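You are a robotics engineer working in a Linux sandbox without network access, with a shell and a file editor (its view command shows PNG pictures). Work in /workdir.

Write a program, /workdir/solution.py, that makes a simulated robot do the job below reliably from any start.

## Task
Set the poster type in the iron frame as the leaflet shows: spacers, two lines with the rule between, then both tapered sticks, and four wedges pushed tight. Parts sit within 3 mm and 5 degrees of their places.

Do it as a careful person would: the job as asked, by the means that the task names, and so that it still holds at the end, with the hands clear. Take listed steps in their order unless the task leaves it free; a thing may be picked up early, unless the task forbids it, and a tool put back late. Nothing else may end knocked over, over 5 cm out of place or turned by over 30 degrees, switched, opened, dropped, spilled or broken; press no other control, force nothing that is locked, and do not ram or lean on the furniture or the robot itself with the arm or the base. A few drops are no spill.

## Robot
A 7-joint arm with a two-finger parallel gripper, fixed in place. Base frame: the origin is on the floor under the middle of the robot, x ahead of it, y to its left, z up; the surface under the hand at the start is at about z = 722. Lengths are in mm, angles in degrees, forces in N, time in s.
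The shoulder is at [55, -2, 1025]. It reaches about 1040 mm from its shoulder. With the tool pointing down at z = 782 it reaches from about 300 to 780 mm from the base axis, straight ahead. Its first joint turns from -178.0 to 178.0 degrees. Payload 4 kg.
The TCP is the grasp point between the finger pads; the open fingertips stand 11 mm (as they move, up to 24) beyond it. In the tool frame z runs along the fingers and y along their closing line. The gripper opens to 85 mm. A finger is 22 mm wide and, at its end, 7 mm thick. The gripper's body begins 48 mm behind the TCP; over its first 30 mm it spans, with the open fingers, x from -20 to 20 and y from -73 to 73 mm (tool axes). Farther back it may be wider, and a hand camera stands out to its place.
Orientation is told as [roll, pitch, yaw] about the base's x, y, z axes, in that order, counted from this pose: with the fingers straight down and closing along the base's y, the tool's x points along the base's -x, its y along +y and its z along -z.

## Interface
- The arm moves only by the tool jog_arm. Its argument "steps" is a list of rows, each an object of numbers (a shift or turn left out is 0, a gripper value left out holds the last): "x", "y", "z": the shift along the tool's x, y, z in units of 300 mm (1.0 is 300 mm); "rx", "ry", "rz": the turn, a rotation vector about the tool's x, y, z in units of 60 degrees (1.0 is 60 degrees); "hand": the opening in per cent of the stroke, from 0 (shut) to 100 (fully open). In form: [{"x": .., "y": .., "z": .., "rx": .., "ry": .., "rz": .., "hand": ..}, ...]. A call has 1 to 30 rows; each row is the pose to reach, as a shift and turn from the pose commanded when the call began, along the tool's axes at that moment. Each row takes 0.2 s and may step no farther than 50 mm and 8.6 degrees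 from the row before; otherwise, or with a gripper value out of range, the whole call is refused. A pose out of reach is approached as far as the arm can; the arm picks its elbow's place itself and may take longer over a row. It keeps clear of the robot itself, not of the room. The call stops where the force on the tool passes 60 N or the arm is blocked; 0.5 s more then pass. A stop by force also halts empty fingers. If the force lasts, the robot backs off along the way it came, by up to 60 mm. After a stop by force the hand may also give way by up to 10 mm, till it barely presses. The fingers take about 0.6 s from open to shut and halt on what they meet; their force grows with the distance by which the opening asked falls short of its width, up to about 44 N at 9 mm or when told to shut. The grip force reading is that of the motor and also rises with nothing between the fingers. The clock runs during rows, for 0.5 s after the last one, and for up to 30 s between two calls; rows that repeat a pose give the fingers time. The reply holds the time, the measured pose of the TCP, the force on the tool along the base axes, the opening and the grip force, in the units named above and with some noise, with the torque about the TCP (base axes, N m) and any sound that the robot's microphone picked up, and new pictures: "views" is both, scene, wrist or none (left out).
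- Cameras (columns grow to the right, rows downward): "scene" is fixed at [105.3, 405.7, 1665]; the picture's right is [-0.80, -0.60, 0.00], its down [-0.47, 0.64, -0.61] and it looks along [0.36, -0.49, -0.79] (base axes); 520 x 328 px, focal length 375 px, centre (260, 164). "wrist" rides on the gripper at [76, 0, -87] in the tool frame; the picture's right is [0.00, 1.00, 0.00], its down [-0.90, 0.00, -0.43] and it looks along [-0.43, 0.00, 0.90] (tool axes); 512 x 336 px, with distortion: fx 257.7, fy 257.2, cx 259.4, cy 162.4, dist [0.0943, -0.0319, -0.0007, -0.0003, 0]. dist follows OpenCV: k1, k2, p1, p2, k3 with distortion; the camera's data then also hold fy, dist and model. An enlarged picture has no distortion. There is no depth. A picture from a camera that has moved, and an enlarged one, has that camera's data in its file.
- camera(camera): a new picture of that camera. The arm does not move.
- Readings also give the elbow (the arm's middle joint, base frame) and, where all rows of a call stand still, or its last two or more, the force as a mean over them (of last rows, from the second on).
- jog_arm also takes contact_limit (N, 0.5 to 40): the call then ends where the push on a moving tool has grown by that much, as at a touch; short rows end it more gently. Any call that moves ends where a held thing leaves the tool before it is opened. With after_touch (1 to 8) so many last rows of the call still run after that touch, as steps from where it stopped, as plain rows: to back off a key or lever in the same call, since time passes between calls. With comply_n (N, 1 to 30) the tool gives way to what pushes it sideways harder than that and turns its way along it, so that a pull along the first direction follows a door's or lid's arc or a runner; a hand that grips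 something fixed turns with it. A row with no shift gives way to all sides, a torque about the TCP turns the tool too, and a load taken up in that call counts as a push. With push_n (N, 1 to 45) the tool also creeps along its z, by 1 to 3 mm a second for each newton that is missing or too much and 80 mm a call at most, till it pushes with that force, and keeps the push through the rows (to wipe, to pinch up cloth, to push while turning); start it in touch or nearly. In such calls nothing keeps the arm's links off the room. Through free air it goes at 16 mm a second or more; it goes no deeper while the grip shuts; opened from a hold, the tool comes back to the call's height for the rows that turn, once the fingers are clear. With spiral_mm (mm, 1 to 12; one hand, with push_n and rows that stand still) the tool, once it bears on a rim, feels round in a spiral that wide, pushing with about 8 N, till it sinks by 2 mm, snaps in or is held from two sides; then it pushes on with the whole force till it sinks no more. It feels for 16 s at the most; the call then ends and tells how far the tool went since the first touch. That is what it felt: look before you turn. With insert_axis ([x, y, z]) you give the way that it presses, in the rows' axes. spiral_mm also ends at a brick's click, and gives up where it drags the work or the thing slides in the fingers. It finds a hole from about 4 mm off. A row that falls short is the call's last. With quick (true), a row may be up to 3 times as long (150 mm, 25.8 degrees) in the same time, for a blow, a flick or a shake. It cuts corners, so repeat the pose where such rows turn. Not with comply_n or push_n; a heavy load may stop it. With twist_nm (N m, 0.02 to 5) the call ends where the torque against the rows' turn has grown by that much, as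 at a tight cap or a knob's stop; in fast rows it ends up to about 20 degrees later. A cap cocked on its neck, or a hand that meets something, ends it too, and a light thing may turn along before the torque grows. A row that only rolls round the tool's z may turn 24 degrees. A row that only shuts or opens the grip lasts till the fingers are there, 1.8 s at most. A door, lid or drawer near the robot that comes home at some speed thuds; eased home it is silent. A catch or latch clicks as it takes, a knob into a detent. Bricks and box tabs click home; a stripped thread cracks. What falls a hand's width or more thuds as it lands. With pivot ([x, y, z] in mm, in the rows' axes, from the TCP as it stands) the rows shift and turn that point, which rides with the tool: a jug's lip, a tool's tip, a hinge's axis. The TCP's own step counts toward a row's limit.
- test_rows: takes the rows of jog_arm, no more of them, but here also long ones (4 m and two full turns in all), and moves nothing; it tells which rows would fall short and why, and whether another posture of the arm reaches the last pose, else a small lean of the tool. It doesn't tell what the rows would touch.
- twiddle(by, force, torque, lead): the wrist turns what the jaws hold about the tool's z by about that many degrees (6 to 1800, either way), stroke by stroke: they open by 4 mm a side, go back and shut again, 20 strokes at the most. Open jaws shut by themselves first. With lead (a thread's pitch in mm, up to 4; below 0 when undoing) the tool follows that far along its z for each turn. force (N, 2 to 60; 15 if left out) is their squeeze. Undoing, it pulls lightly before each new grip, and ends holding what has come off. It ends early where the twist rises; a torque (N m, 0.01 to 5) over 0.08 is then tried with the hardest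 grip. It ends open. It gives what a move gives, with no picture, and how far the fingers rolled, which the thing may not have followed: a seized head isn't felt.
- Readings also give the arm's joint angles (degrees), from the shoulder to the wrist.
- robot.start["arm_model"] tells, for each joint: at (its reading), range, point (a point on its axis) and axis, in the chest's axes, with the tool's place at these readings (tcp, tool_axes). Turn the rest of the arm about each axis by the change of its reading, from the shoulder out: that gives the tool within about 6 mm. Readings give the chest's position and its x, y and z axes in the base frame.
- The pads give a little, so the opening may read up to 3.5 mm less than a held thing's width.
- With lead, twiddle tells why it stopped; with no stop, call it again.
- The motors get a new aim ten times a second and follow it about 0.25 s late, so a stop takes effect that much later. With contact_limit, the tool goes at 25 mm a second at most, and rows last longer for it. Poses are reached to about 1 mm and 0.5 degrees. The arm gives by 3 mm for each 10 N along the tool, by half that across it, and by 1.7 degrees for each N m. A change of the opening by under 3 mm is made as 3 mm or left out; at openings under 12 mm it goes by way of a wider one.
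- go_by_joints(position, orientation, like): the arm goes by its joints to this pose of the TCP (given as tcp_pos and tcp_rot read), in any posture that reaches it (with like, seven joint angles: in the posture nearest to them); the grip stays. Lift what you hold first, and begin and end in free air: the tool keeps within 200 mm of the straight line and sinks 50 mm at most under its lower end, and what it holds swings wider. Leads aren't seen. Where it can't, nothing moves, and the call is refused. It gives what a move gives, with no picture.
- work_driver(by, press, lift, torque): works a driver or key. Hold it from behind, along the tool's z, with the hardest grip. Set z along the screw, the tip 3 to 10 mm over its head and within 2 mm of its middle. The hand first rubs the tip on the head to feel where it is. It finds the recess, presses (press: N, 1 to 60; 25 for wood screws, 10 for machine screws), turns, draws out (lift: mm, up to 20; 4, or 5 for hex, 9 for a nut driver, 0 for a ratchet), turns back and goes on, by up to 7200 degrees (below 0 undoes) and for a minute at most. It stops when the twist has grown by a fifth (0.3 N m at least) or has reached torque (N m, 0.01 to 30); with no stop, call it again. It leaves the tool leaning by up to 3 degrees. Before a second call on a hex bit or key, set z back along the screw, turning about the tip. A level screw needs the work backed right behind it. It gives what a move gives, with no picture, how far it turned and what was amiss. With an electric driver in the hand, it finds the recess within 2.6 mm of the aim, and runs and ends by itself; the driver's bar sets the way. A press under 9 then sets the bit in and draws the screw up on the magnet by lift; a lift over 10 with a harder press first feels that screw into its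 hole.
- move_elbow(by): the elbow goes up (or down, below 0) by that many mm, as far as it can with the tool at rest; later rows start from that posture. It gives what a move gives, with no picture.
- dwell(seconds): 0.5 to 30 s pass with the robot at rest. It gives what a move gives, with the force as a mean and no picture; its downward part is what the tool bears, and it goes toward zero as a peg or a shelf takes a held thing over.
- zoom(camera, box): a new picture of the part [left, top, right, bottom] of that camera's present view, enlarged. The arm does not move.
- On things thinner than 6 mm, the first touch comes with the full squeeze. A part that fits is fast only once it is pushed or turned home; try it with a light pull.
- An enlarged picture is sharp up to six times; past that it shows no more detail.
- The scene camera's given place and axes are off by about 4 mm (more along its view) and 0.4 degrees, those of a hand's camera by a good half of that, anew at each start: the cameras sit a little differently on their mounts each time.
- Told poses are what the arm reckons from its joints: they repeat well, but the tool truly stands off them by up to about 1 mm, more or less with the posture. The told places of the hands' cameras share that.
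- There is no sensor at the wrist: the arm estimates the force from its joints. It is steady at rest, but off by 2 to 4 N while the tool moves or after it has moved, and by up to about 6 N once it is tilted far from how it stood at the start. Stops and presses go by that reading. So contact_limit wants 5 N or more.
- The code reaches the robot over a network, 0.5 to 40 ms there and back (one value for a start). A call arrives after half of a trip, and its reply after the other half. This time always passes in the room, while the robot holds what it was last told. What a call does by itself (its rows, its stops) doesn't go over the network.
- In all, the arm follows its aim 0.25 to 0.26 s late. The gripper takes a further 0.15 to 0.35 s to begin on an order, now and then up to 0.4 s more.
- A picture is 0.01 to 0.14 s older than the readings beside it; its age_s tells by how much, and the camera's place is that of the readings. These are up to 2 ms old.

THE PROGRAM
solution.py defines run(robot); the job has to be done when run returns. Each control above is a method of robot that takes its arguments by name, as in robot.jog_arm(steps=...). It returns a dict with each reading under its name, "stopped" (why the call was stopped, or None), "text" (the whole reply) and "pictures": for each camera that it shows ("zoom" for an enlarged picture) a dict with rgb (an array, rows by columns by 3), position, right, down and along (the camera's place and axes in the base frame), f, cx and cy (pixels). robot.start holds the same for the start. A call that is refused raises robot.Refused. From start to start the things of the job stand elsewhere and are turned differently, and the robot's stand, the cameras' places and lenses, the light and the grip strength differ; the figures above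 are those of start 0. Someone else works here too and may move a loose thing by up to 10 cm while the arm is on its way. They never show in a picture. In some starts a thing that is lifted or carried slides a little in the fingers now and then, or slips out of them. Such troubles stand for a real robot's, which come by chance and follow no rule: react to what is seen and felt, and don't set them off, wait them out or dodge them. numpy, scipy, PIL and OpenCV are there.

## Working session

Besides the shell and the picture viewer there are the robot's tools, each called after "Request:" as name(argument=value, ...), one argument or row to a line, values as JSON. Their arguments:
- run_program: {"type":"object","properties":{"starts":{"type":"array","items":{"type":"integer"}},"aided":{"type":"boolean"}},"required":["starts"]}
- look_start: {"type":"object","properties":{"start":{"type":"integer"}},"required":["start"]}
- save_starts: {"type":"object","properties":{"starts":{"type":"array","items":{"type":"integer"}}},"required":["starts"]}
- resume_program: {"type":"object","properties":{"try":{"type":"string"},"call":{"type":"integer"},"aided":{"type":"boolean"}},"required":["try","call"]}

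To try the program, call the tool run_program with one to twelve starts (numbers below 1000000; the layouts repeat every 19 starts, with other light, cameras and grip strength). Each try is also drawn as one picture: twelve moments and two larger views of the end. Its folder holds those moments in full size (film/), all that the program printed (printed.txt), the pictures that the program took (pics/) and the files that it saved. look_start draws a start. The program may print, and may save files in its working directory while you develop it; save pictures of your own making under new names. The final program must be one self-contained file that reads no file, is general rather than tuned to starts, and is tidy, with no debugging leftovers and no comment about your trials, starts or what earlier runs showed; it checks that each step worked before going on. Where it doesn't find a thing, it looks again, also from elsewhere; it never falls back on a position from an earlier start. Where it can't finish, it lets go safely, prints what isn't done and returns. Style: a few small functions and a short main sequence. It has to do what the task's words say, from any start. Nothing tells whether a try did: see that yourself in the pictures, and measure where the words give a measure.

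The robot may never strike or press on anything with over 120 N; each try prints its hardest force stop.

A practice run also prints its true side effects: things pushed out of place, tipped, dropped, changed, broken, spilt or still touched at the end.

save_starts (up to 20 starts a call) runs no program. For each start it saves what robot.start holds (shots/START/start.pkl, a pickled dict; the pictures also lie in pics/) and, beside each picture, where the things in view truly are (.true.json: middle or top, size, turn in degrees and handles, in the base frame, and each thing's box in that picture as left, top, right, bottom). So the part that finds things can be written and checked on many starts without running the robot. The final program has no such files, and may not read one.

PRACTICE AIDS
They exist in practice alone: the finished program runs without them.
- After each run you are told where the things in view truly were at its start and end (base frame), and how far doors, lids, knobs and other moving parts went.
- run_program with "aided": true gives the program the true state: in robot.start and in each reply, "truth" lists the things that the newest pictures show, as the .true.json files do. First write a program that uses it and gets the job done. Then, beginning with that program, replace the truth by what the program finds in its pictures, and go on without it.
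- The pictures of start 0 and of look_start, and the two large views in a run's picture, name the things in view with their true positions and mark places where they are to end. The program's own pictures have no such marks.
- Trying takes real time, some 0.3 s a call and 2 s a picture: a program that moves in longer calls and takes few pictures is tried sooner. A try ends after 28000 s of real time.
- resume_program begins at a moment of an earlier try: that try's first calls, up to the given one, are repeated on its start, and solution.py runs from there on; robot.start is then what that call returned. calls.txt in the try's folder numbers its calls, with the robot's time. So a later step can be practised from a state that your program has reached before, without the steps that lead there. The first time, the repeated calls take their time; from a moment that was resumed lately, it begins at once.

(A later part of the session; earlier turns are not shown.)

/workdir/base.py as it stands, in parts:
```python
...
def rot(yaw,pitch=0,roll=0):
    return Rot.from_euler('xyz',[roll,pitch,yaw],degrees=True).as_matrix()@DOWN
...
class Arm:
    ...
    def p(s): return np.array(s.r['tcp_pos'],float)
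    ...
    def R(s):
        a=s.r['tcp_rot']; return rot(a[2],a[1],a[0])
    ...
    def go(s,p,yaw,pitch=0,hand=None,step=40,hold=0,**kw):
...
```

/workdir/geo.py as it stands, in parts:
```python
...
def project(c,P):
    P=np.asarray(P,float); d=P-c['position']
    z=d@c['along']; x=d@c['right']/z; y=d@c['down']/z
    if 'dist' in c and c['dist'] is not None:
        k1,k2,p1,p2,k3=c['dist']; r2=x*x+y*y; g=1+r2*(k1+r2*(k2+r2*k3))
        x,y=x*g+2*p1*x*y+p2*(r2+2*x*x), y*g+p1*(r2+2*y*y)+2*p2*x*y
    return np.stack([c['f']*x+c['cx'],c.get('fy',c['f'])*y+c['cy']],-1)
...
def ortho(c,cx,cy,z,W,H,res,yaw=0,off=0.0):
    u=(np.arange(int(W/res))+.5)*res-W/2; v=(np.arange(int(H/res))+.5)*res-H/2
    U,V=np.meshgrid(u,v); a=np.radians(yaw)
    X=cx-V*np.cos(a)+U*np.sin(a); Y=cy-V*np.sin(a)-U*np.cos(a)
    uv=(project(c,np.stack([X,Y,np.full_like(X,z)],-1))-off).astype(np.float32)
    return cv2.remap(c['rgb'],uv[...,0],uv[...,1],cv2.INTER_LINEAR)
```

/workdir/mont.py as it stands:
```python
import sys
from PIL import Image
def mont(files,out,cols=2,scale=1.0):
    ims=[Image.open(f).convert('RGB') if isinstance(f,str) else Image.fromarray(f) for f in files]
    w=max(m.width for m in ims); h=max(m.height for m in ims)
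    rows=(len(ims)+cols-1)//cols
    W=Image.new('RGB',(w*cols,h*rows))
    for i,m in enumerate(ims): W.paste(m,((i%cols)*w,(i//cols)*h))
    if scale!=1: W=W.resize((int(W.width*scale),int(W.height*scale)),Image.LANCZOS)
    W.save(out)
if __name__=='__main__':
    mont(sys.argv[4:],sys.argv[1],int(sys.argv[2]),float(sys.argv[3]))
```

View /workdir/v/a.png

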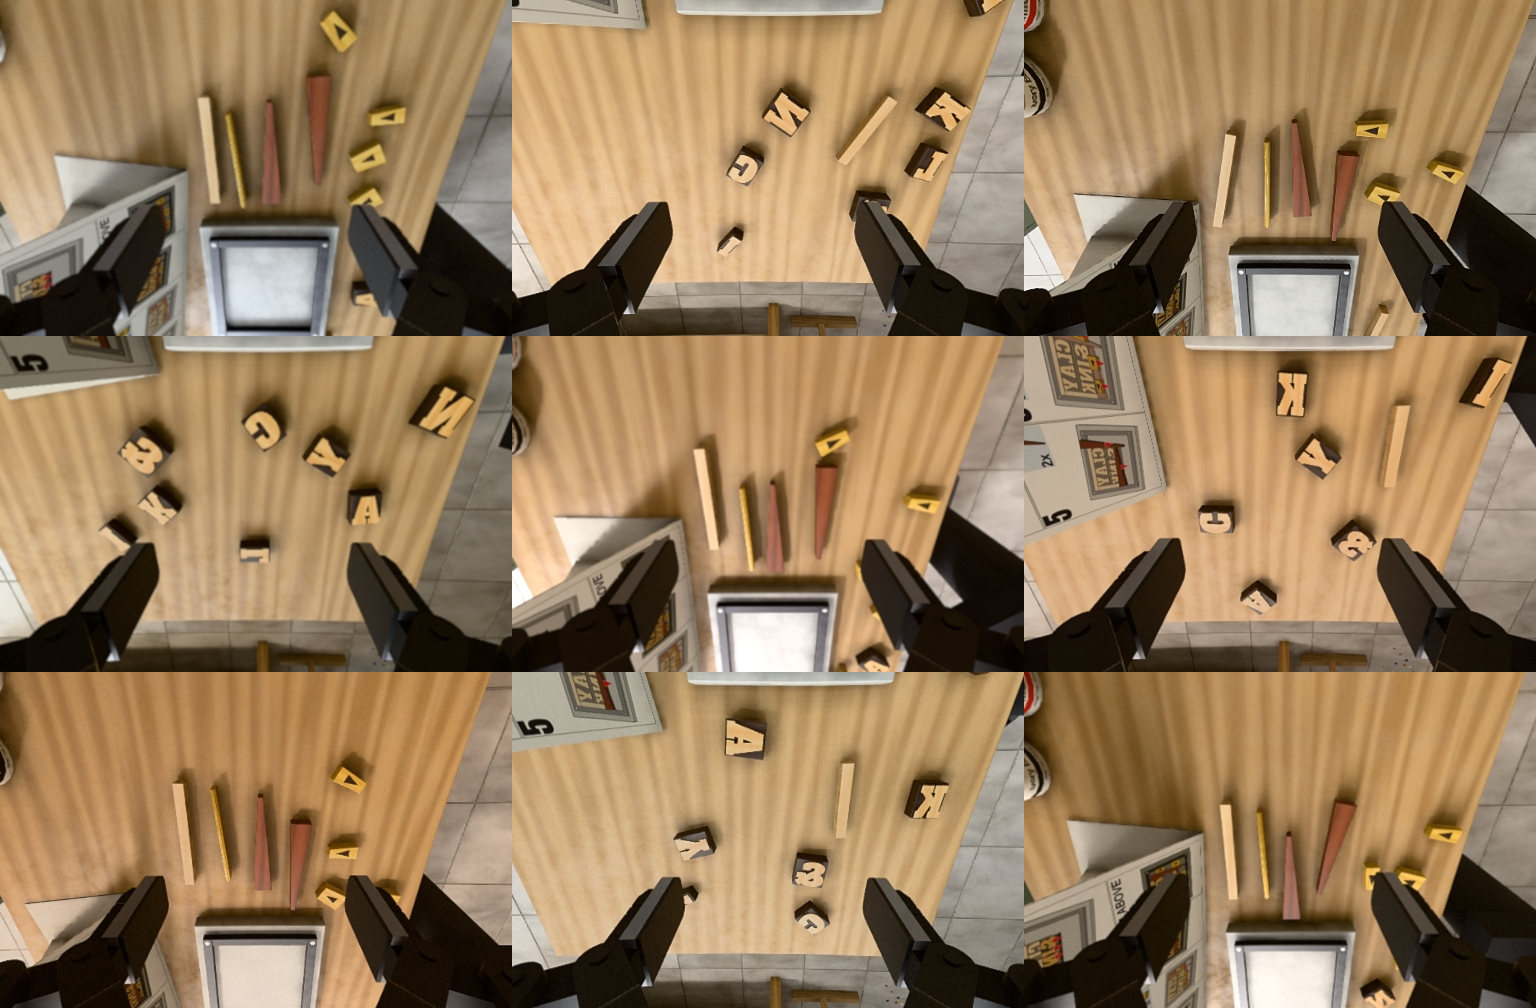

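```bash
cd /workdir; python3 - <<'E'
import pickle,numpy as np,cv2
from geo import *
from base import rot
from mont import mont
def side(r,c,x,S=8):
    a=r['tcp_rot']; R=rot(a[2],a[1],a[0]); p=np.array(r['tcp_pos'])
    Y,Z=np.meshgrid(np.arange(-45,45,1/S),np.arange(-45,30,1/S))
    P=p+np.stack([np.full_like(Y,x),Y,Z],-1)@R.T
    uv=(project(c,P)-.5).astype('f4'); o=cv2.remap(c['rgb'],uv[...,0],uv[...,1],cv2.INTER_CUBIC)
    o=(255*(o/255.)**.5).astype('u1')
    for y in range(-40,45,5):
        for z in range(-40,30,5): cv2.circle(o,((y+45)*S,(z+45)*S),2 if y%10==0 and z%10==0 else 1,(255,0,0) if y==0 or z==0 else (0,255,255),-1)
    return o
k=pickle.load(open('runs/007_start0/keep.pkl','rb'))
rs=[r for r in k if 'wrist' in r.get('pictures',{})]
mont([side(r,r['pictures']['wrist'],11) for r in (rs[-1],rs[-2])],'v/a.png',2)
E
```

```text
(no output)
```

View /workdir/v/a.png

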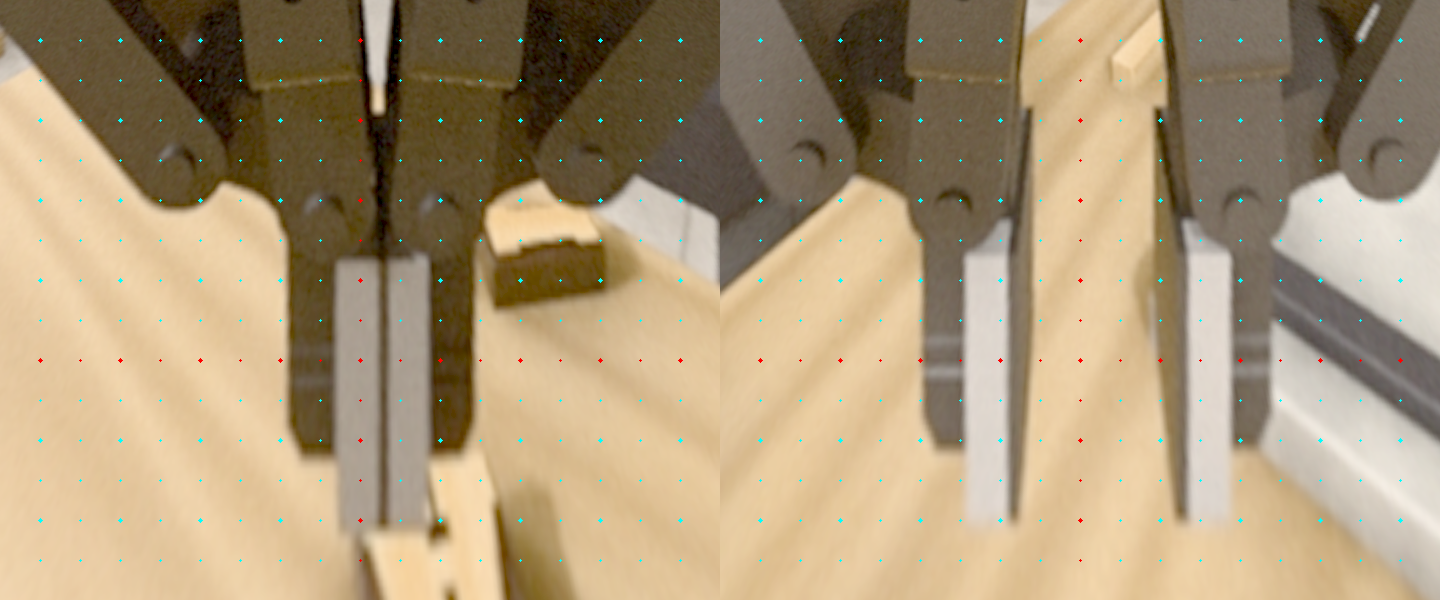

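```bash
cd /workdir; cat > exp1.py <<'E'
def run(robot):
    A=Arm(robot); keep=[]
    def sh(t): r=A.r; print(t,r['tcp_pos'],r['wrist_force'],r['width'],r['joint angles'] if 'J' in t else '',r['elbow'] if 'J' in t else '',r['clock'],'S' if r['stopped'] else '')
    A.r=robot.go_by_joints(position=[450,-100,1020],orientation=[0,0,180],like=[-14,20,0,90,0,70,14]); sh('J gbj')
    # stone's left edge near y=-12
    A.go([510,10,800],180,hand=0,hold=3)
    for d in (3,7,9,11,13,15,18,21):
        z=746+24-d
        A.go([510,5,z],180); A.go([510,-15,z],180,step=1.5,contact_limit=6); sh(f'back d={d}')
    A.go([510,10,800],180); A.go([510,10,800],90); sh('J')
    for d in (3,11,15,21):
        z=746+24-d
        A.go([510,8,z],90); A.go([510,-15,z],90,step=1.5,contact_limit=6); sh(f'edge d={d}')
    y=A.p[1]
    for k in (2,4,6,8):
        A.r=robot.jog_arm(steps=[dict(x=2/300)]*3); sh('push')
    A.go([510,10,760],90); A.go([510,-15,760],90,step=1.5,contact_limit=6); sh('again')
    A.go([510,10,760],90); A.go([510,10,850],90); sh('J')
    A.r=robot.move_elbow(by=200); sh('J elbow')
    A.go([510,10,850],20); sh('J')
    A.r=robot.move_elbow(by=200); sh('J elbow')
    A.go([510,10,850],340); sh('J')
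    A.r=robot.move_elbow(by=200); sh('J elbow')
    A.go([450,100,850],200); sh('J')
    A.r=robot.move_elbow(by=200); sh('J elbow')
    for yaw in (233,143+90+180):
        A.go([400,150,1000],yaw,pitch=0,hand=60,hold=3,views='scene')
        c=A.r['pictures']['scene']; d=A.p+[0,0,70]-c['position']; u=c['cx']+c['f']*(d@c['right'])/(d@c['along']); v=c['cy']+c['f']*(d@c['down'])/(d@c['along'])
        keep.append((A.r,robot.zoom(camera='scene',box=[int(u-110),int(v-70),int(u+110),int(v+70)])))
    pickle.dump(keep,open('keep.pkl','wb'))
E
cat base.py exp1.py > solution.py
```

```text
(no output)
```

Request:
run_program(
  starts=[0],
  aided=true,
)

```text
start 0: the program ran to its end; ended at 90 s after 50 calls; force stops 0; side effects: none; picture: runs/010_start0/film.png
truly, at the start (base frame, mm): long spacer middle [644.0, -394.0, 731.0], turned -95.0 degrees; short spacer middle [367.0, -129.0, 731.0], turned 92.0 degrees; letter c block middle [555.0, 174.0, 734.0], turned -90.0 degrees; letter l block middle [296.0, -255.0, 734.0], turned -16.0 degrees; letter a block middle [392.0, 121.0, 734.0], turned -137.0 degrees; letter y block middle [497.0, 58.0, 734.0], turned 147.0 degrees; ampersand block middle [747.0, 206.0, 734.0], turned -106.0 degrees; letter i block middle [286.0, 132.0, 734.0], turned 136.0 degrees; letter n block middle [573.0, 324.0, 734.0], turned 29.0 degrees; letter k block middle [786.0, 46.0, 734.0], turned 40.0 degrees; brass rule middle [572.0, -455.0, 734.0], turned -89.0 degrees; tapered stick middle [519.0, -433.0, 731.0], turned -100.0 degrees; tapered stick middle [447.0, -395.0, 731.0], turned 98.0 degrees; wide wedge middle [321.0, -327.0, 731.0], turned -9.0 degrees; wide wedge middle [361.0, -389.0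, 731.0], turned -22.0 degrees; narrow wedge middle [361.0, -456.0, 731.0], turned -13.0 degrees
truly, at the end (base frame, mm): short spacer middle [367.0, -129.0, 731.0], turned 92.0 degrees; letter c block middle [555.0, 174.0, 734.0], turned -90.0 degrees; letter l block middle [296.0, -255.0, 734.0], turned -16.0 degrees; letter a block middle [392.0, 121.0, 734.0], turned -137.0 degrees; letter y block middle [497.0, 58.0, 734.0], turned 147.0 degrees; ampersand block middle [747.0, 206.0, 734.0], turned -106.0 degrees; letter i block middle [286.0, 132.0, 734.0], turned 136.0 degrees; letter n block middle [573.0, 324.0, 734.0], turned 29.0 degrees; letter k block middle [786.0, 46.0, 734.0], turned 40.0 degrees; tapered stick middle [519.0, -433.0, 731.0], turned -100.0 degrees; tapered stick middle [447.0, -395.0, 731.0], turned 98.0 degrees; wide wedge middle [321.0, -327.0, 731.0], turned -9.0 degrees; wide wedge middle [361.0, -389.0, 731.0], turned -22.0 degrees
J gbj [450.2, -100.0, 1019.8] [-0.6, -1.2, 0.4] 85.1 [-17.6, 14.6, -4.0, 94.5, 1.2, 70.8, 13.2] [159.0, -37.1, 1431.9] 7.3 
back d=3 [510.1, -6.2, 767.2] [-0.7, 1.1, 0.1] 0.0   13.5 S
back d=7 [509.7, -1.7, 762.6] [-0.2, 0.8, 0.1] 0.0   16.4 S
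back d=9 [510.1, -1.2, 761.7] [-0.1, 0.9, -0.4] 0.0   19.3 S
back d=11 [510.1, -0.1, 758.6] [-0.5, 0.6, -0.1] 0.0   22.1 S
back d=13 [509.8, -0.1, 757.1] [1.2, 0.0, 0.0] 0.0   25.0 S
back d=15 [510.0, -0.0, 754.9] [-0.6, 1.4, -0.2] 0.0   27.6 S
back d=18 [509.9, -0.1, 752.0] [-0.2, 0.3, -0.6] 0.0   30.4 S
back d=21 [510.2, -0.1, 749.4] [-0.4, 1.8, 0.4] 0.0   33.3 S
J [510.2, 9.6, 799.6] [-0.3, 0.5, 0.5] 0.0 [15.2, 38.9, 21.4, 104.8, -21.0, 40.6, -72.0] [317.7, 64.1, 1351.0] 37.1 
edge d=3 [509.7, -1.5, 767.3] [-0.8, 1.1, -0.8] 0.0   40.6 S
edge d=11 [509.9, -1.5, 759.4] [-0.3, 1.2, 0.9] 0.0   44.0 S
edge d=15 [510.3, -1.7, 754.9] [-0.6, 1.0, -0.5] 0.0   47.3 S
edge d=21 [509.7, -1.4, 748.9] [-0.1, 1.2, 0.8] 0.0   50.6 S
push [509.7, -1.4, 748.9] [0.4, 3.0, 0.7] 0.0   51.7 
push [509.7, -1.4, 748.9] [1.0, 6.6, 0.8] 0.0   52.9 
push [509.7, -1.4, 748.9] [0.7, 9.9, 0.9] 0.0   54.0 
push [509.7, -1.4, 749.0] [1.1, 12.0, 0.7] 0.0   55.1 
again [509.8, -1.5, 760.2] [-0.5, 0.9, 0.3] 0.0   57.6 S
J [510.2, 10.5, 850.0] [-0.4, -0.6, 0.3] 0.0 [18.0, 33.6, 24.8, 103.0, -18.3, 47.1, -74.6] [285.1, 67.3, 1374.0] 59.7 
J elbow [509.8, 10.6, 849.9] [-0.2, -0.3, -0.4] 0.0 [10.0, 32.5, 12.7, 102.5, -9.3, 45.8, -82.8] [285.1, 34.0, 1379.1] 61.0 
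J [509.9, 10.6, 849.5] [-0.5, -0.5, -0.2] 0.0 [22.0, 34.7, 31.1, 103.2, -23.2, 48.3, -139.9] [287.1, 85.1, 1368.9] 63.3 
J elbow [510.2, 10.2, 849.8] [-1.5, 0.1, -0.4] 0.0 [15.4, 33.2, 21.0, 102.8, -15.8, 46.6, -146.6] [285.9, 55.9, 1376.0] 64.4 
J [510.2, 9.8, 849.8] [0.2, -0.2, -0.8] 0.0 [-35.5, 50.2, -63.2, 100.4, 50.4, 63.0, 115.2] [315.0, -193.0, 1299.0] 74.4 
J elbow [509.8, 9.9, 849.9] [-0.3, -0.3, -0.2] 0.0 [-10.0, 33.9, -16.6, 101.5, 12.8, 46.6, 147.5] [289.1, -45.9, 1375.1] 76.6 
J [450.4, 100.5, 850.3] [0.3, 0.0, -0.4] 0.0 [29.2, 28.5, 20.6, 111.7, -14.5, 42.2, 19.6] [240.1, 94.1, 1394.0] 80.8 
J elbow [450.4, 100.3, 850.1] [0.2, 0.0, -0.5] 0.0 [29.1, 28.5, 20.6, 111.7, -14.4, 42.3, 19.8] [240.0, 93.9, 1393.0] 81.6
```

```bash
cd /workdir; python3 - <<'E'
import pickle,numpy as np,cv2
from mont import mont
ims=[]
for s in (0,5,11,27,33):
    k=pickle.load(open(f'runs/009_start{s}/keep.pkl','rb'))['keep']
    for n in ('long spacer','brass rule','tapered stick','narrow wedge','letter i block','letter n block'):
        r=[r for t,r in k if t==n][0]
        ims.append(np.ascontiguousarray(r['pictures']['wrist']['rgb'][0:290,130:390]))
mont(ims,'v/a.png',6)
E
```

```text
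(no output)
```

View /workdir/v/a.png

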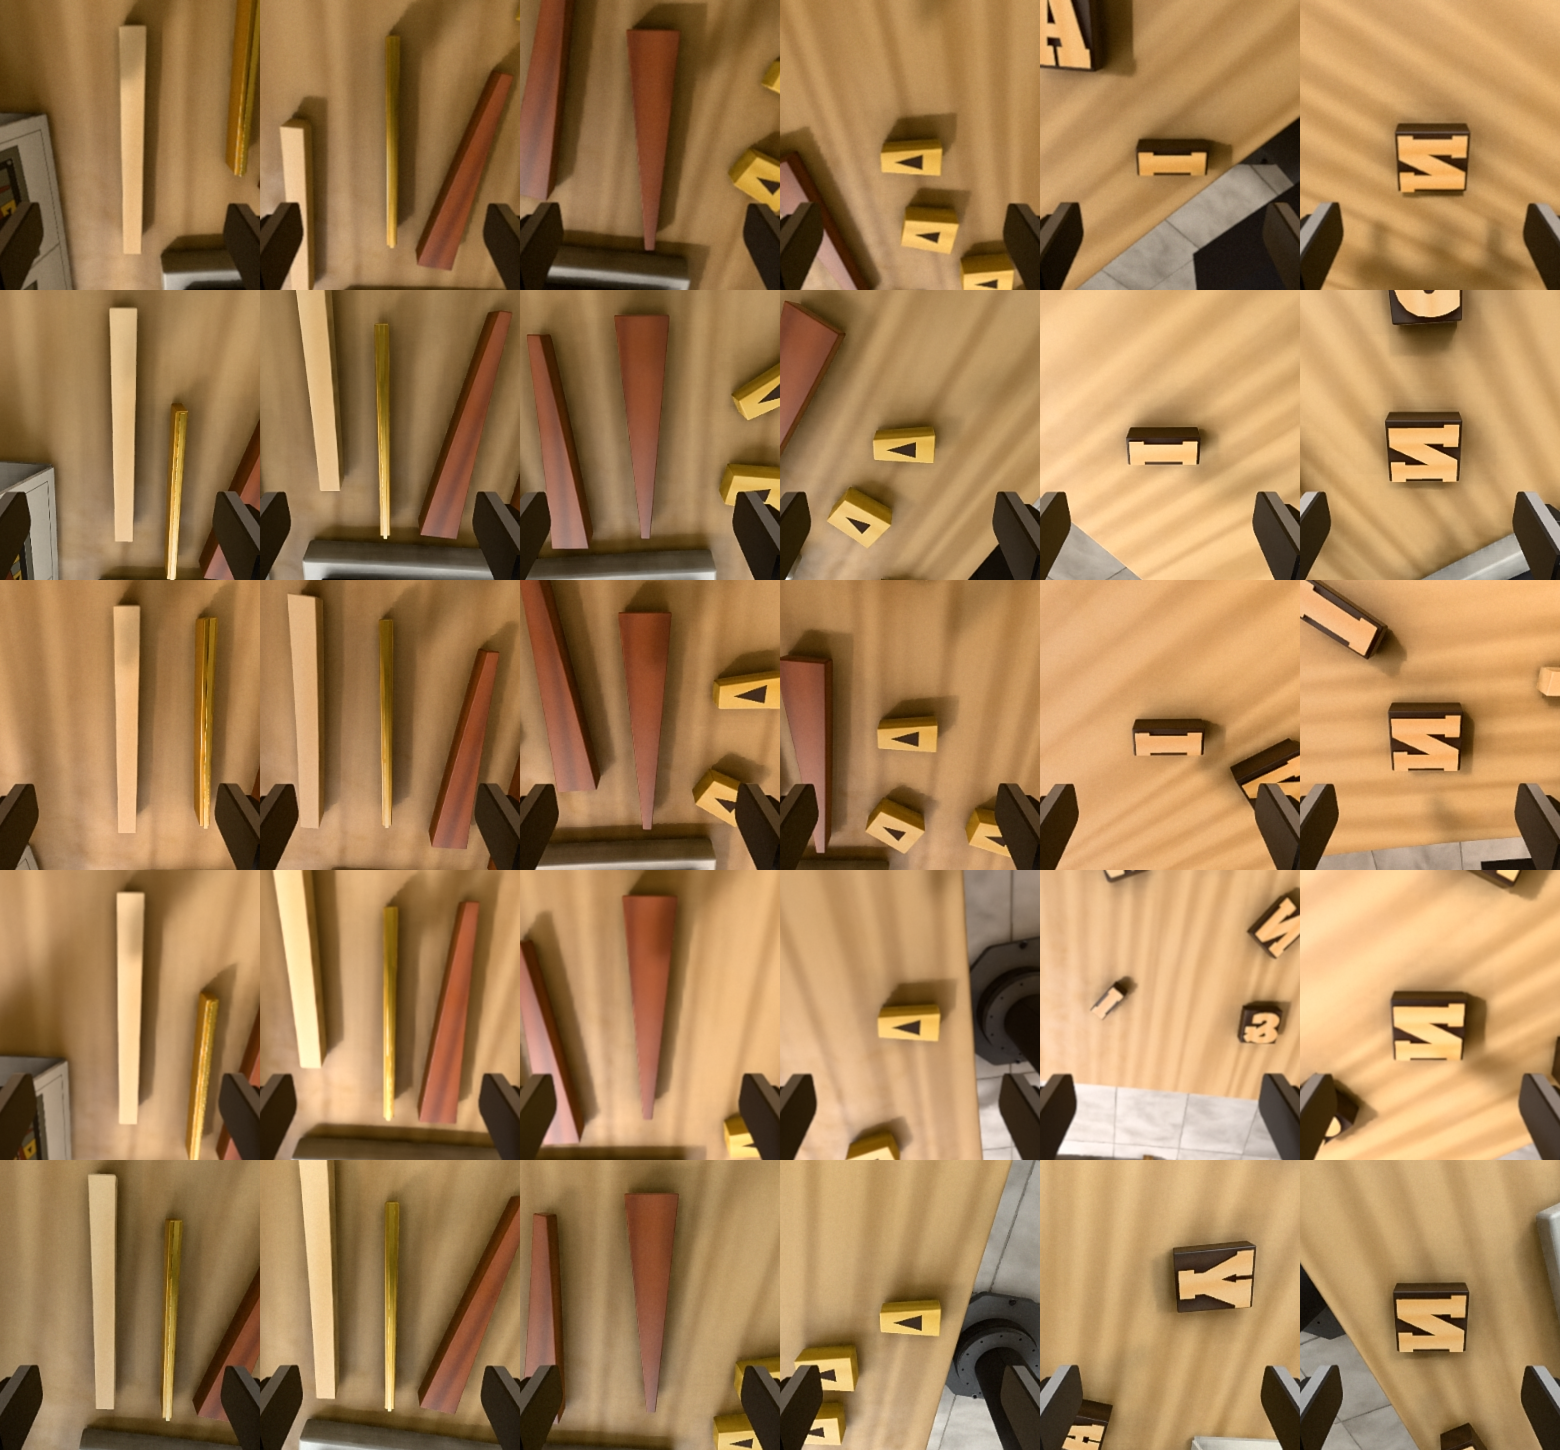

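```bash
cd /workdir && ls && cat base.py geo.py mont.py t_frame.py && ls runs
```

```text
F.pkl
base.py
exp1.py
geo.py
mont.py
pics
runs
shots
solution.py
start0
t_frame.py
t_leaf.py
v
import numpy as np, cv2, pickle
from scipy.spatial.transform import Rotation as Rot
DOWN=np.diag([-1.,1.,-1.])
def rot(yaw,pitch=0,roll=0):
    return Rot.from_euler('xyz',[roll,pitch,yaw],degrees=True).as_matrix()@DOWN
def brief(r):
    return f"t={r['clock']} p={r['tcp_pos']} rot={r['tcp_rot']} F={r['wrist_force']} m={r.get('mean force')} T={r['wrist_torque']} w={r['width']} g={r['grasp_force']} stop={r['stopped']}"
class Arm:
    def __init__(s,robot):
        s.robot=robot; s.r=robot.start
    @property
    def p(s): return np.array(s.r['tcp_pos'],float)
    @property
    def R(s):
        a=s.r['tcp_rot']; return rot(a[2],a[1],a[0])
    def az(s,p): return np.degrees(np.arctan2(p[1],p[0]-60))
    def row(s,p,R,hand=None):
        d=s.R.T@(np.array(p,float)-s.p)/300; w=Rot.from_matrix(s.R.T@R).as_rotvec(degrees=True)/60
        row=dict(zip(('x','y','z','rx','ry','rz'),map(float,np.r_[d,w])))
        if hand is not None: row['hand']=float(hand)/85*100
        return row
    def go(s,p,yaw,pitch=0,hand=None,step=40,hold=0,**kw):
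        p=np.array(p,float)
        while True:
            y0=s.r['tcp_rot'][2]; a0=s.az(s.p); a1=s.az(p)
            y0=a0+180+s.r['joint angles'][6]+((y0-a0-180-s.r['joint angles'][6]+180)%360-180)
            y1=a1+(yaw-a1)%360; p0=s.r['tcp_rot'][1]
            n=max(1,int(np.ceil(max(np.linalg.norm(p-s.p)/step,np.hypot(y1-y0,pitch-p0)/8))))
            rows=[s.row(s.p+(p-s.p)*i/n,rot(y0+(y1-y0)*i/n,p0+(pitch-p0)*i/n),hand) for i in range(1,n+1)]
            if n<=20: break
            s.r=s.robot.jog_arm(steps=rows[:20])
        s.r=s.robot.jog_arm(steps=rows+[rows[-1]]*hold,**kw)
        return s.r
import numpy as np, cv2
def project(c,P):
    P=np.asarray(P,float); d=P-c['position']
    z=d@c['along']; x=d@c['right']/z; y=d@c['down']/z
    if 'dist' in c and c['dist'] is not None:
        k1,k2,p1,p2,k3=c['dist']; r2=x*x+y*y; g=1+r2*(k1+r2*(k2+r2*k3))
        x,y=x*g+2*p1*x*y+p2*(r2+2*x*x), y*g+p1*(r2+2*y*y)+2*p2*x*y
    return np.stack([c['f']*x+c['cx'],c.get('fy',c['f'])*y+c['cy']],-1)
def ray(c,uv):
    uv=np.asarray(uv,float)
    x=(uv[...,0]-c['cx'])/c['f']; y=(uv[...,1]-c['cy'])/c.get('fy',c['f'])
    if 'dist' in c and c['dist'] is not None:
        q=cv2.undistortPoints(np.stack([x,y],-1).reshape(-1,1,2),np.eye(3),np.array(c['dist'],float)).reshape(x.shape+(2,)); x,y=q[...,0],q[...,1]
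    return x[...,None]*c['right']+y[...,None]*c['down']+c['along']
def onplane(c,uv,z):
    d=ray(c,uv); return c['position']+d*((z-c['position'][2])/d[...,2])[...,None]
def ortho(c,cx,cy,z,W,H,res,yaw=0,off=0.0):
    u=(np.arange(int(W/res))+.5)*res-W/2; v=(np.arange(int(H/res))+.5)*res-H/2
    U,V=np.meshgrid(u,v); a=np.radians(yaw)
    X=cx-V*np.cos(a)+U*np.sin(a); Y=cy-V*np.sin(a)-U*np.cos(a)
    uv=(project(c,np.stack([X,Y,np.full_like(X,z)],-1))-off).astype(np.float32)
    return cv2.remap(c['rgb'],uv[...,0],uv[...,1],cv2.INTER_LINEAR)
import sys
from PIL import Image
def mont(files,out,cols=2,scale=1.0):
    ims=[Image.open(f).convert('RGB') if isinstance(f,str) else Image.fromarray(f) for f in files]
    w=max(m.width for m in ims); h=max(m.height for m in ims)
    rows=(len(ims)+cols-1)//cols
    W=Image.new('RGB',(w*cols,h*rows))
    for i,m in enumerate(ims): W.paste(m,((i%cols)*w,(i//cols)*h))
    if scale!=1: W=W.resize((int(W.width*scale),int(W.height*scale)),Image.LANCZOS)
    W.save(out)
if __name__=='__main__':
    mont(sys.argv[4:],sys.argv[1],int(sys.argv[2]),float(sys.argv[3]))
import numpy as np,pickle,cv2,time,json
from geo import *
from mont import mont
def topview(c,centre,z,size,res):
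    a=(np.arange(int(size/res))-(int(size/res)-1)/2)*res
    X,Y=np.meshgrid(a+centre[0],a+centre[1])
    uv=(project(c,np.stack([X,Y,np.full_like(X,z)],-1))-.5).astype(np.float32)
    return cv2.remap(c['rgb'],uv[...,0],uv[...,1],cv2.INTER_LINEAR),a+centre[0],a+centre[1]
def find_frame(c):
    im,xs,ys=topview(c,(300,0),758,1700,4)
    f=np.log(im.astype('f4').min(2)+20)
    a=np.arange(-40,41)*4.; X,Y=np.meshgrid(a,a); best=[]
    for yaw in range(0,180,3):
        t=np.radians(yaw); U=abs(X*np.cos(t)+Y*np.sin(t)); V=abs(-X*np.sin(t)+Y*np.cos(t))
        d=np.maximum(U-105,V-82.5)
        ring=((d>2)&(d<13)).astype('f4'); inner=((d<-12)&(d>-40)).astype('f4')
        m=lambda g,k: cv2.filter2D(g,-1,k/k.sum())
        mi,mr=m(f,inner),m(f,ring)
        s=mi-mr-np.sqrt(np.maximum(m(f*f,inner)-mi*mi,0))-np.sqrt(np.maximum(m(f*f,ring)-mr*mr,0))
        j,i=np.unravel_index(s.argmax(),s.shape); best.append((s[j,i],xs[i],ys[j],yaw,s))
    b=max(best,key=lambda b:b[0])
    S=np.max([q[4] for q in best],0); S[(np.hypot(xs[None]-b[1],ys[:,None]-b[2])<100)]=-9
    return b[:4],S.max()
if __name__=='__main__':
  for s in range(38):
    st=pickle.load(open(f'shots/{s}/start.pkl','rb')); t=time.time()
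    c=st['pictures']['scene']
    b,n=find_frame(c); print(s,np.round(b,2),round(float(n),2),round(time.time()-t,1),c['position'],c['f'],st['tcp_pos'],st['joint angles'][6],st['arm_model']['point'][1], json.load(open(f'shots/{s}/pics/000_scene.true.json'))['things'][0]['centre'])
002_start1
003_start0
004_start0
005_start0
006_start0
007_start0
009_start0
009_start10
009_start11
009_start15
009_start2
009_start20
009_start22
009_start27
009_start33
009_start5
009_start6
009_start7
010_start0
```

View /workdir/start0/pics/000_scene.png

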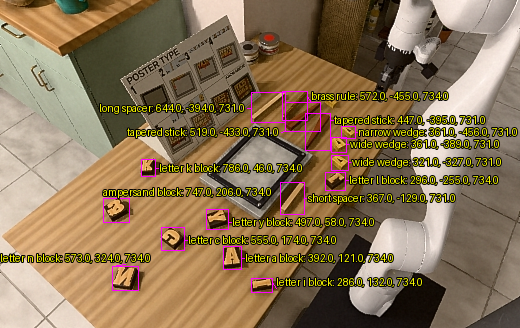

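```bash
cd /workdir && cat t_leaf.py; cat exp1.py; ls v; python -c "
import pickle
d=pickle.load(open('runs/009_start0/keep.pkl','rb'))
print(d['frame'])
for t,r in d['keep']: print(t,r['tcp_pos'],r['tcp_rot'],list(r['pictures'].keys()))
r=d['keep'][-1][1]
print({k:(v if k!='rgb' else v.shape) for k,v in r['pictures']['wrist'].items()})
print(r['truth'])
print(r.keys())
"
```

```text
import numpy as np,pickle,cv2,json
from geo import *
from mont import mont
from t_frame import find_frame
ims=[];F={}
for s in range(19):
    a=pickle.load(open(f'shots/{s}/start.pkl','rb'))['pictures']['scene'];b=pickle.load(open(f'shots/{s+19}/start.pkl','rb'))['pictures']['scene']
    fa,_=find_frame(a); fb,_=find_frame(b); F[s]=((fa[1]+fb[1])/2,(fa[2]+fb[2])/2,fa[3]-90)
    c,f=(a,fa) if a['along'][2]<b['along'][2] else (b,fb)
    o=ortho(c,f[1],f[2],722,1300,900,3.4,f[3]-90)
    cv2.drawMarker(o,(o.shape[1]//2,o.shape[0]//2),(255,0,0)); cv2.putText(o,str(s),(5,20),0,.7,(255,255,0),2)
    ims.append(o)
    t=json.load(open(f'shots/{s}/pics/000_scene.true.json'))['things']
    ph=np.radians(F[s][2]); 
    print(s,F[s],' '.join('%s(%d,%d,%d)'%(q['name'].replace('letter ','')[:2],(q['centre'][0]-F[s][0])*np.sin(ph)-(q['centre'][1]-F[s][1])*np.cos(ph),(q['centre'][0]-F[s][0])*np.cos(ph)+(q['centre'][1]-F[s][1])*np.sin(ph),(q['yaw']-F[s][2]+180)%360-180) for q in t))
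pickle.dump(F,open('F.pkl','wb'))
mont(ims,'v/a.png',4)
def run(robot):
    A=Arm(robot); keep=[]
    def sh(t): r=A.r; print(t,r['tcp_pos'],r['wrist_force'],r['width'],r['joint angles'] if 'J' in t else '',r['elbow'] if 'J' in t else '',r['clock'],'S' if r['stopped'] else '')
    A.r=robot.go_by_joints(position=[450,-100,1020],orientation=[0,0,180],like=[-14,20,0,90,0,70,14]); sh('J gbj')
    # stone's left edge near y=-12
    A.go([510,10,800],180,hand=0,hold=3)
    for d in (3,7,9,11,13,15,18,21):
        z=746+24-d
        A.go([510,5,z],180); A.go([510,-15,z],180,step=1.5,contact_limit=6); sh(f'back d={d}')
    A.go([510,10,800],180); A.go([510,10,800],90); sh('J')
    for d in (3,11,15,21):
        z=746+24-d
        A.go([510,8,z],90); A.go([510,-15,z],90,step=1.5,contact_limit=6); sh(f'edge d={d}')
    y=A.p[1]
    for k in (2,4,6,8):
        A.r=robot.jog_arm(steps=[dict(x=2/300)]*3); sh('push')
    A.go([510,10,760],90); A.go([510,-15,760],90,step=1.5,contact_limit=6); sh('again')
    A.go([510,10,760],90); A.go([510,10,850],90); sh('J')
    A.r=robot.move_elbow(by=200); sh('J elbow')
    A.go([510,10,850],20); sh('J')
    A.r=robot.move_elbow(by=200); sh('J elbow')
    A.go([510,10,850],340); sh('J')
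    A.r=robot.move_elbow(by=200); sh('J elbow')
    A.go([450,100,850],200); sh('J')
    A.r=robot.move_elbow(by=200); sh('J elbow')
    for yaw in (233,143+90+180):
        A.go([400,150,1000],yaw,pitch=0,hand=60,hold=3,views='scene')
        c=A.r['pictures']['scene']; d=A.p+[0,0,70]-c['position']; u=c['cx']+c['f']*(d@c['right'])/(d@c['along']); v=c['cy']+c['f']*(d@c['down'])/(d@c['along'])
        keep.append((A.r,robot.zoom(camera='scene',box=[int(u-110),int(v-70),int(u+110),int(v+70)])))
    pickle.dump(keep,open('keep.pkl','wb'))
a.png
b.png
(np.float64(520.0), np.float64(-152.0), 0)
high [559.5, -153.1, 999.3] [0.0, 0.0, -179.9] ['wrist']
low [580.7, -151.1, 830.3] [0.1, 0.0, -179.9] ['wrist']
low [399.2, -152.0, 830.2] [-0.2, 0.2, -179.9] ['wrist']
high [521.0, -112.0, 998.9] [0.0, 0.1, -90.2] ['wrist']
low [519.5, -70.5, 830.3] [-0.3, 0.1, -89.9] ['wrist']
low [520.0, -294.3, 830.4] [0.1, -0.2, -89.9] ['wrist']
high [519.6, -192.3, 1000.3] [0.0, -0.1, 90.0] ['wrist']
low [519.6, -234.2, 828.7] [0.0, -0.2, 90.0] ['wrist']
low [520.6, -9.0, 830.3] [0.1, 0.1, 90.0] ['wrist']
over [534.8, -484.7, 1001.1] [-0.2, 0.1, 90.0] ['wrist']
over [540.8, -336.9, 999.7] [-0.1, 0.1, 90.0] ['wrist']
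over [540.2, -115.3, 1000.0] [0.2, 0.0, 89.9] ['wrist']
over [540.4, 104.3, 999.9] [-0.2, -0.1, 90.1] ['wrist']
over [539.9, 323.6, 999.6] [0.0, 0.1, 90.0] ['wrist']
letter n block [573.3, 325.0, 814.8] [0.0, 0.1, -151.1] ['wrist']
letter c block [555.4, 174.3, 815.5] [-0.2, 0.1, -89.8] ['wrist']
letter y block [496.2, 57.5, 814.8] [-0.2, 0.3, 146.8] ['wrist']
letter a block [392.4, 121.1, 815.2] [0.0, 0.1, -137.1] ['wrist']
letter i block [286.1, 131.6, 815.9] [0.0, 0.0, 136.1] ['wrist']
short spacer [366.2, -127.9, 815.0] [0.1, 0.0, 92.3] ['wrist']
letter l block [296.0, -254.8, 815.0] [0.0, 0.1, 163.7] ['wrist']
wide wedge [320.9, -327.4, 814.6] [0.5, 0.1, 80.9] ['wrist']
wide wedge [361.4, -388.1, 815.2] [-0.2, 0.0, 68.0] ['wrist']
narrow wedge [360.0, -456.7, 814.7] [0.0, -0.1, 76.8] ['wrist']
tapered stick [446.1, -395.0, 815.3] [0.1, -0.1, 98.1] ['wrist']
tapered stick [520.0, -433.3, 814.4] [-0.1, -0.1, 80.1] ['wrist']
brass rule [571.5, -453.6, 815.0] [0.0, 0.0, 90.9] ['wrist']
long spacer [644.1, -394.2, 814.5] [0.0, 0.0, 85.0] ['wrist']
letter k block [740.3, -82.2, 986.4] [0.3, 0.3, -179.5] ['wrist']
ampersand block [747.5, 207.2, 815.4] [-0.2, 0.1, -105.8] ['wrist']
{'position': array([768.1, 279. , 902.4]), 'right': array([ 0.9623, -0.2721, -0.0032]), 'down': array([-0.2447, -0.8702,  0.4276]), 'along': array([-0.1192, -0.4107, -0.904 ]), 'f': 257.7, 'cx': 259.4, 'cy': 162.4, 'fy': 257.2, 'dist': array([ 0.0943, -0.0319, -0.0007, -0.0003,  0.    ]), 'model': 'radial', 'age_s': 0.122, 'rgb': (336, 512, 3)}
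[{'name': 'long spacer', 'centre': [644.0, -394.0, 731.0], 'size': [167.0, 15.0, 19.0], 'yaw': -95.0, 'tilt': 0, 'foot_top_z': [722.0, 741.0]}, {'name': 'short spacer', 'centre': [367.0, -129.0, 731.0], 'size': [108.0, 15.0, 19.0], 'yaw': 92.0, 'tilt': 0, 'foot_top_z': [722.0, 741.0]}, {'name': 'letter c block', 'centre': [555.0, 174.0, 734.0], 'size': [38.0, 50.0, 23.0], 'yaw': -90.0, 'tilt': 0, 'foot_top_z': [722.0, 745.0]}, {'name': 'letter l block', 'centre': [296.0, -255.0, 734.0], 'size': [31.0, 50.0, 23.0], 'yaw': -16.0, 'tilt': 0, 'foot_top_z': [722.0, 745.0]}, {'name': 'letter a block', 'centre': [392.0, 121.0, 734.0], 'size': [43.0, 50.0, 23.0], 'yaw': -137.0, 'tilt': 0, 'foot_top_z': [722.0, 745.0]}, {'name': 'letter y block', 'centre': [497.0, 58.0, 734.0], 'size': [40.0, 50.0, 23.0], 'yaw': 147.0, 'tilt': 0, 'foot_top_z': [722.0, 745.0]}, {'name': 'ampersand block', 'centre': [747.0, 206.0, 734.0], 'size': [49.0, 50.0, 23.0], 'yaw': -106.0, 'tilt': 0, 'foot_top_z': [722.0, 745.0]}, {'name': 'letter i block', 'centre': [286.0, 132.0, 734.0], 'size': [21.0, 50.0, 23.0], 'yaw': 136.0, 'tilt': 0, 'foot_top_z': [722.0, 745.0]}, {'name': 'letter n block', 'centre': [573.0, 324.0, 734.0], 'size': [46.0, 50.0, 23.0], 'yaw': 29.0, 'tilt': 0, 'foot_top_z': [722.0, 745.0]}, {'name': 'letter k block', 'centre': [786.0, 46.0, 734.0], 'size': [36.0, 50.0, 23.0], 'yaw': 40.0, 'tilt': 0, 'foot_top_z': [722.0, 745.0]}, {'name': 'brass rule', 'centre': [572.0, -455.0, 734.0], 'size': [152.0, 8.0, 23.0], 'yaw': -89.0, 'tilt': 0, 'foot_top_z': [722.0, 745.0]}, {'name': 'tapered stick', 'centre': [519.0, -433.0, 731.0], 'size': [161.0, 30.0, 19.0], 'yaw': -100.0, 'tilt': 0, 'foot_top_z': [722.0, 741.0]}, {'name': 'tapered stick', 'centre': [447.0, -395.0, 731.0], 'size': [161.0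, 30.0, 19.0], 'yaw': 98.0, 'tilt': 0, 'foot_top_z': [722.0, 741.0]}, {'name': 'wide wedge', 'centre': [321.0, -327.0, 731.0], 'size': [42.0, 32.0, 19.0], 'yaw': -9.0, 'tilt': 0, 'foot_top_z': [722.0, 741.0]}, {'name': 'wide wedge', 'centre': [361.0, -389.0, 731.0], 'size': [42.0, 32.0, 19.0], 'yaw': -22.0, 'tilt': 0, 'foot_top_z': [722.0, 741.0]}, {'name': 'narrow wedge', 'centre': [361.0, -456.0, 731.0], 'size': [42.0, 21.0, 19.0], 'yaw': -13.0, 'tilt': 0, 'foot_top_z': [722.0, 741.0]}]
dict_keys(['stopped', 'text', 'clock', 'tcp_pos', 'tcp_rot', 'wrist_force', 'wrist_torque', 'width', 'grasp_force', 'joint angles', 'elbow', "joints allow a turn about the tool's z of", 'chest position', 'chest axes', 'truth', 'pictures'])
```

```bash
cd /workdir && cat > t_glyph.py <<'E'
import numpy as np,pickle,cv2,glob
from geo import *
from mont import mont
names=['letter y block','letter a block','letter l block','letter c block','letter k block','letter n block','letter i block','ampersand block']
D={}
for f in sorted(glob.glob('runs/009_start*/keep.pkl')):
    d=pickle.load(open(f,'rb'))
    for t,r in d['keep']:
        if t in names and r['tcp_pos'][2]<830:
            q=[q for q in r['truth'] if q['name']==t]
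            if not q: continue
            q=q[0]; c=r['pictures']['wrist']
            o=ortho(c,q['centre'][0],q['centre'][1],745,64,64,0.25,q['yaw']+90,off=0.5)
            D.setdefault(t,[]).append(o)
ims=[]
for n in names:
    L=D[n][:6]; ims+=L+[L[0]*0]*(6-len(L)); print(n,len(D[n]))
mont(ims,'v/a.png',6,0.7)
pickle.dump(D,open('glyph_views.pkl','wb'))
E
python t_glyph.py
```

```text
letter y block 12
letter a block 12
letter l block 11
letter c block 12
letter k block 11
letter n block 12
letter i block 9
ampersand block 11
```

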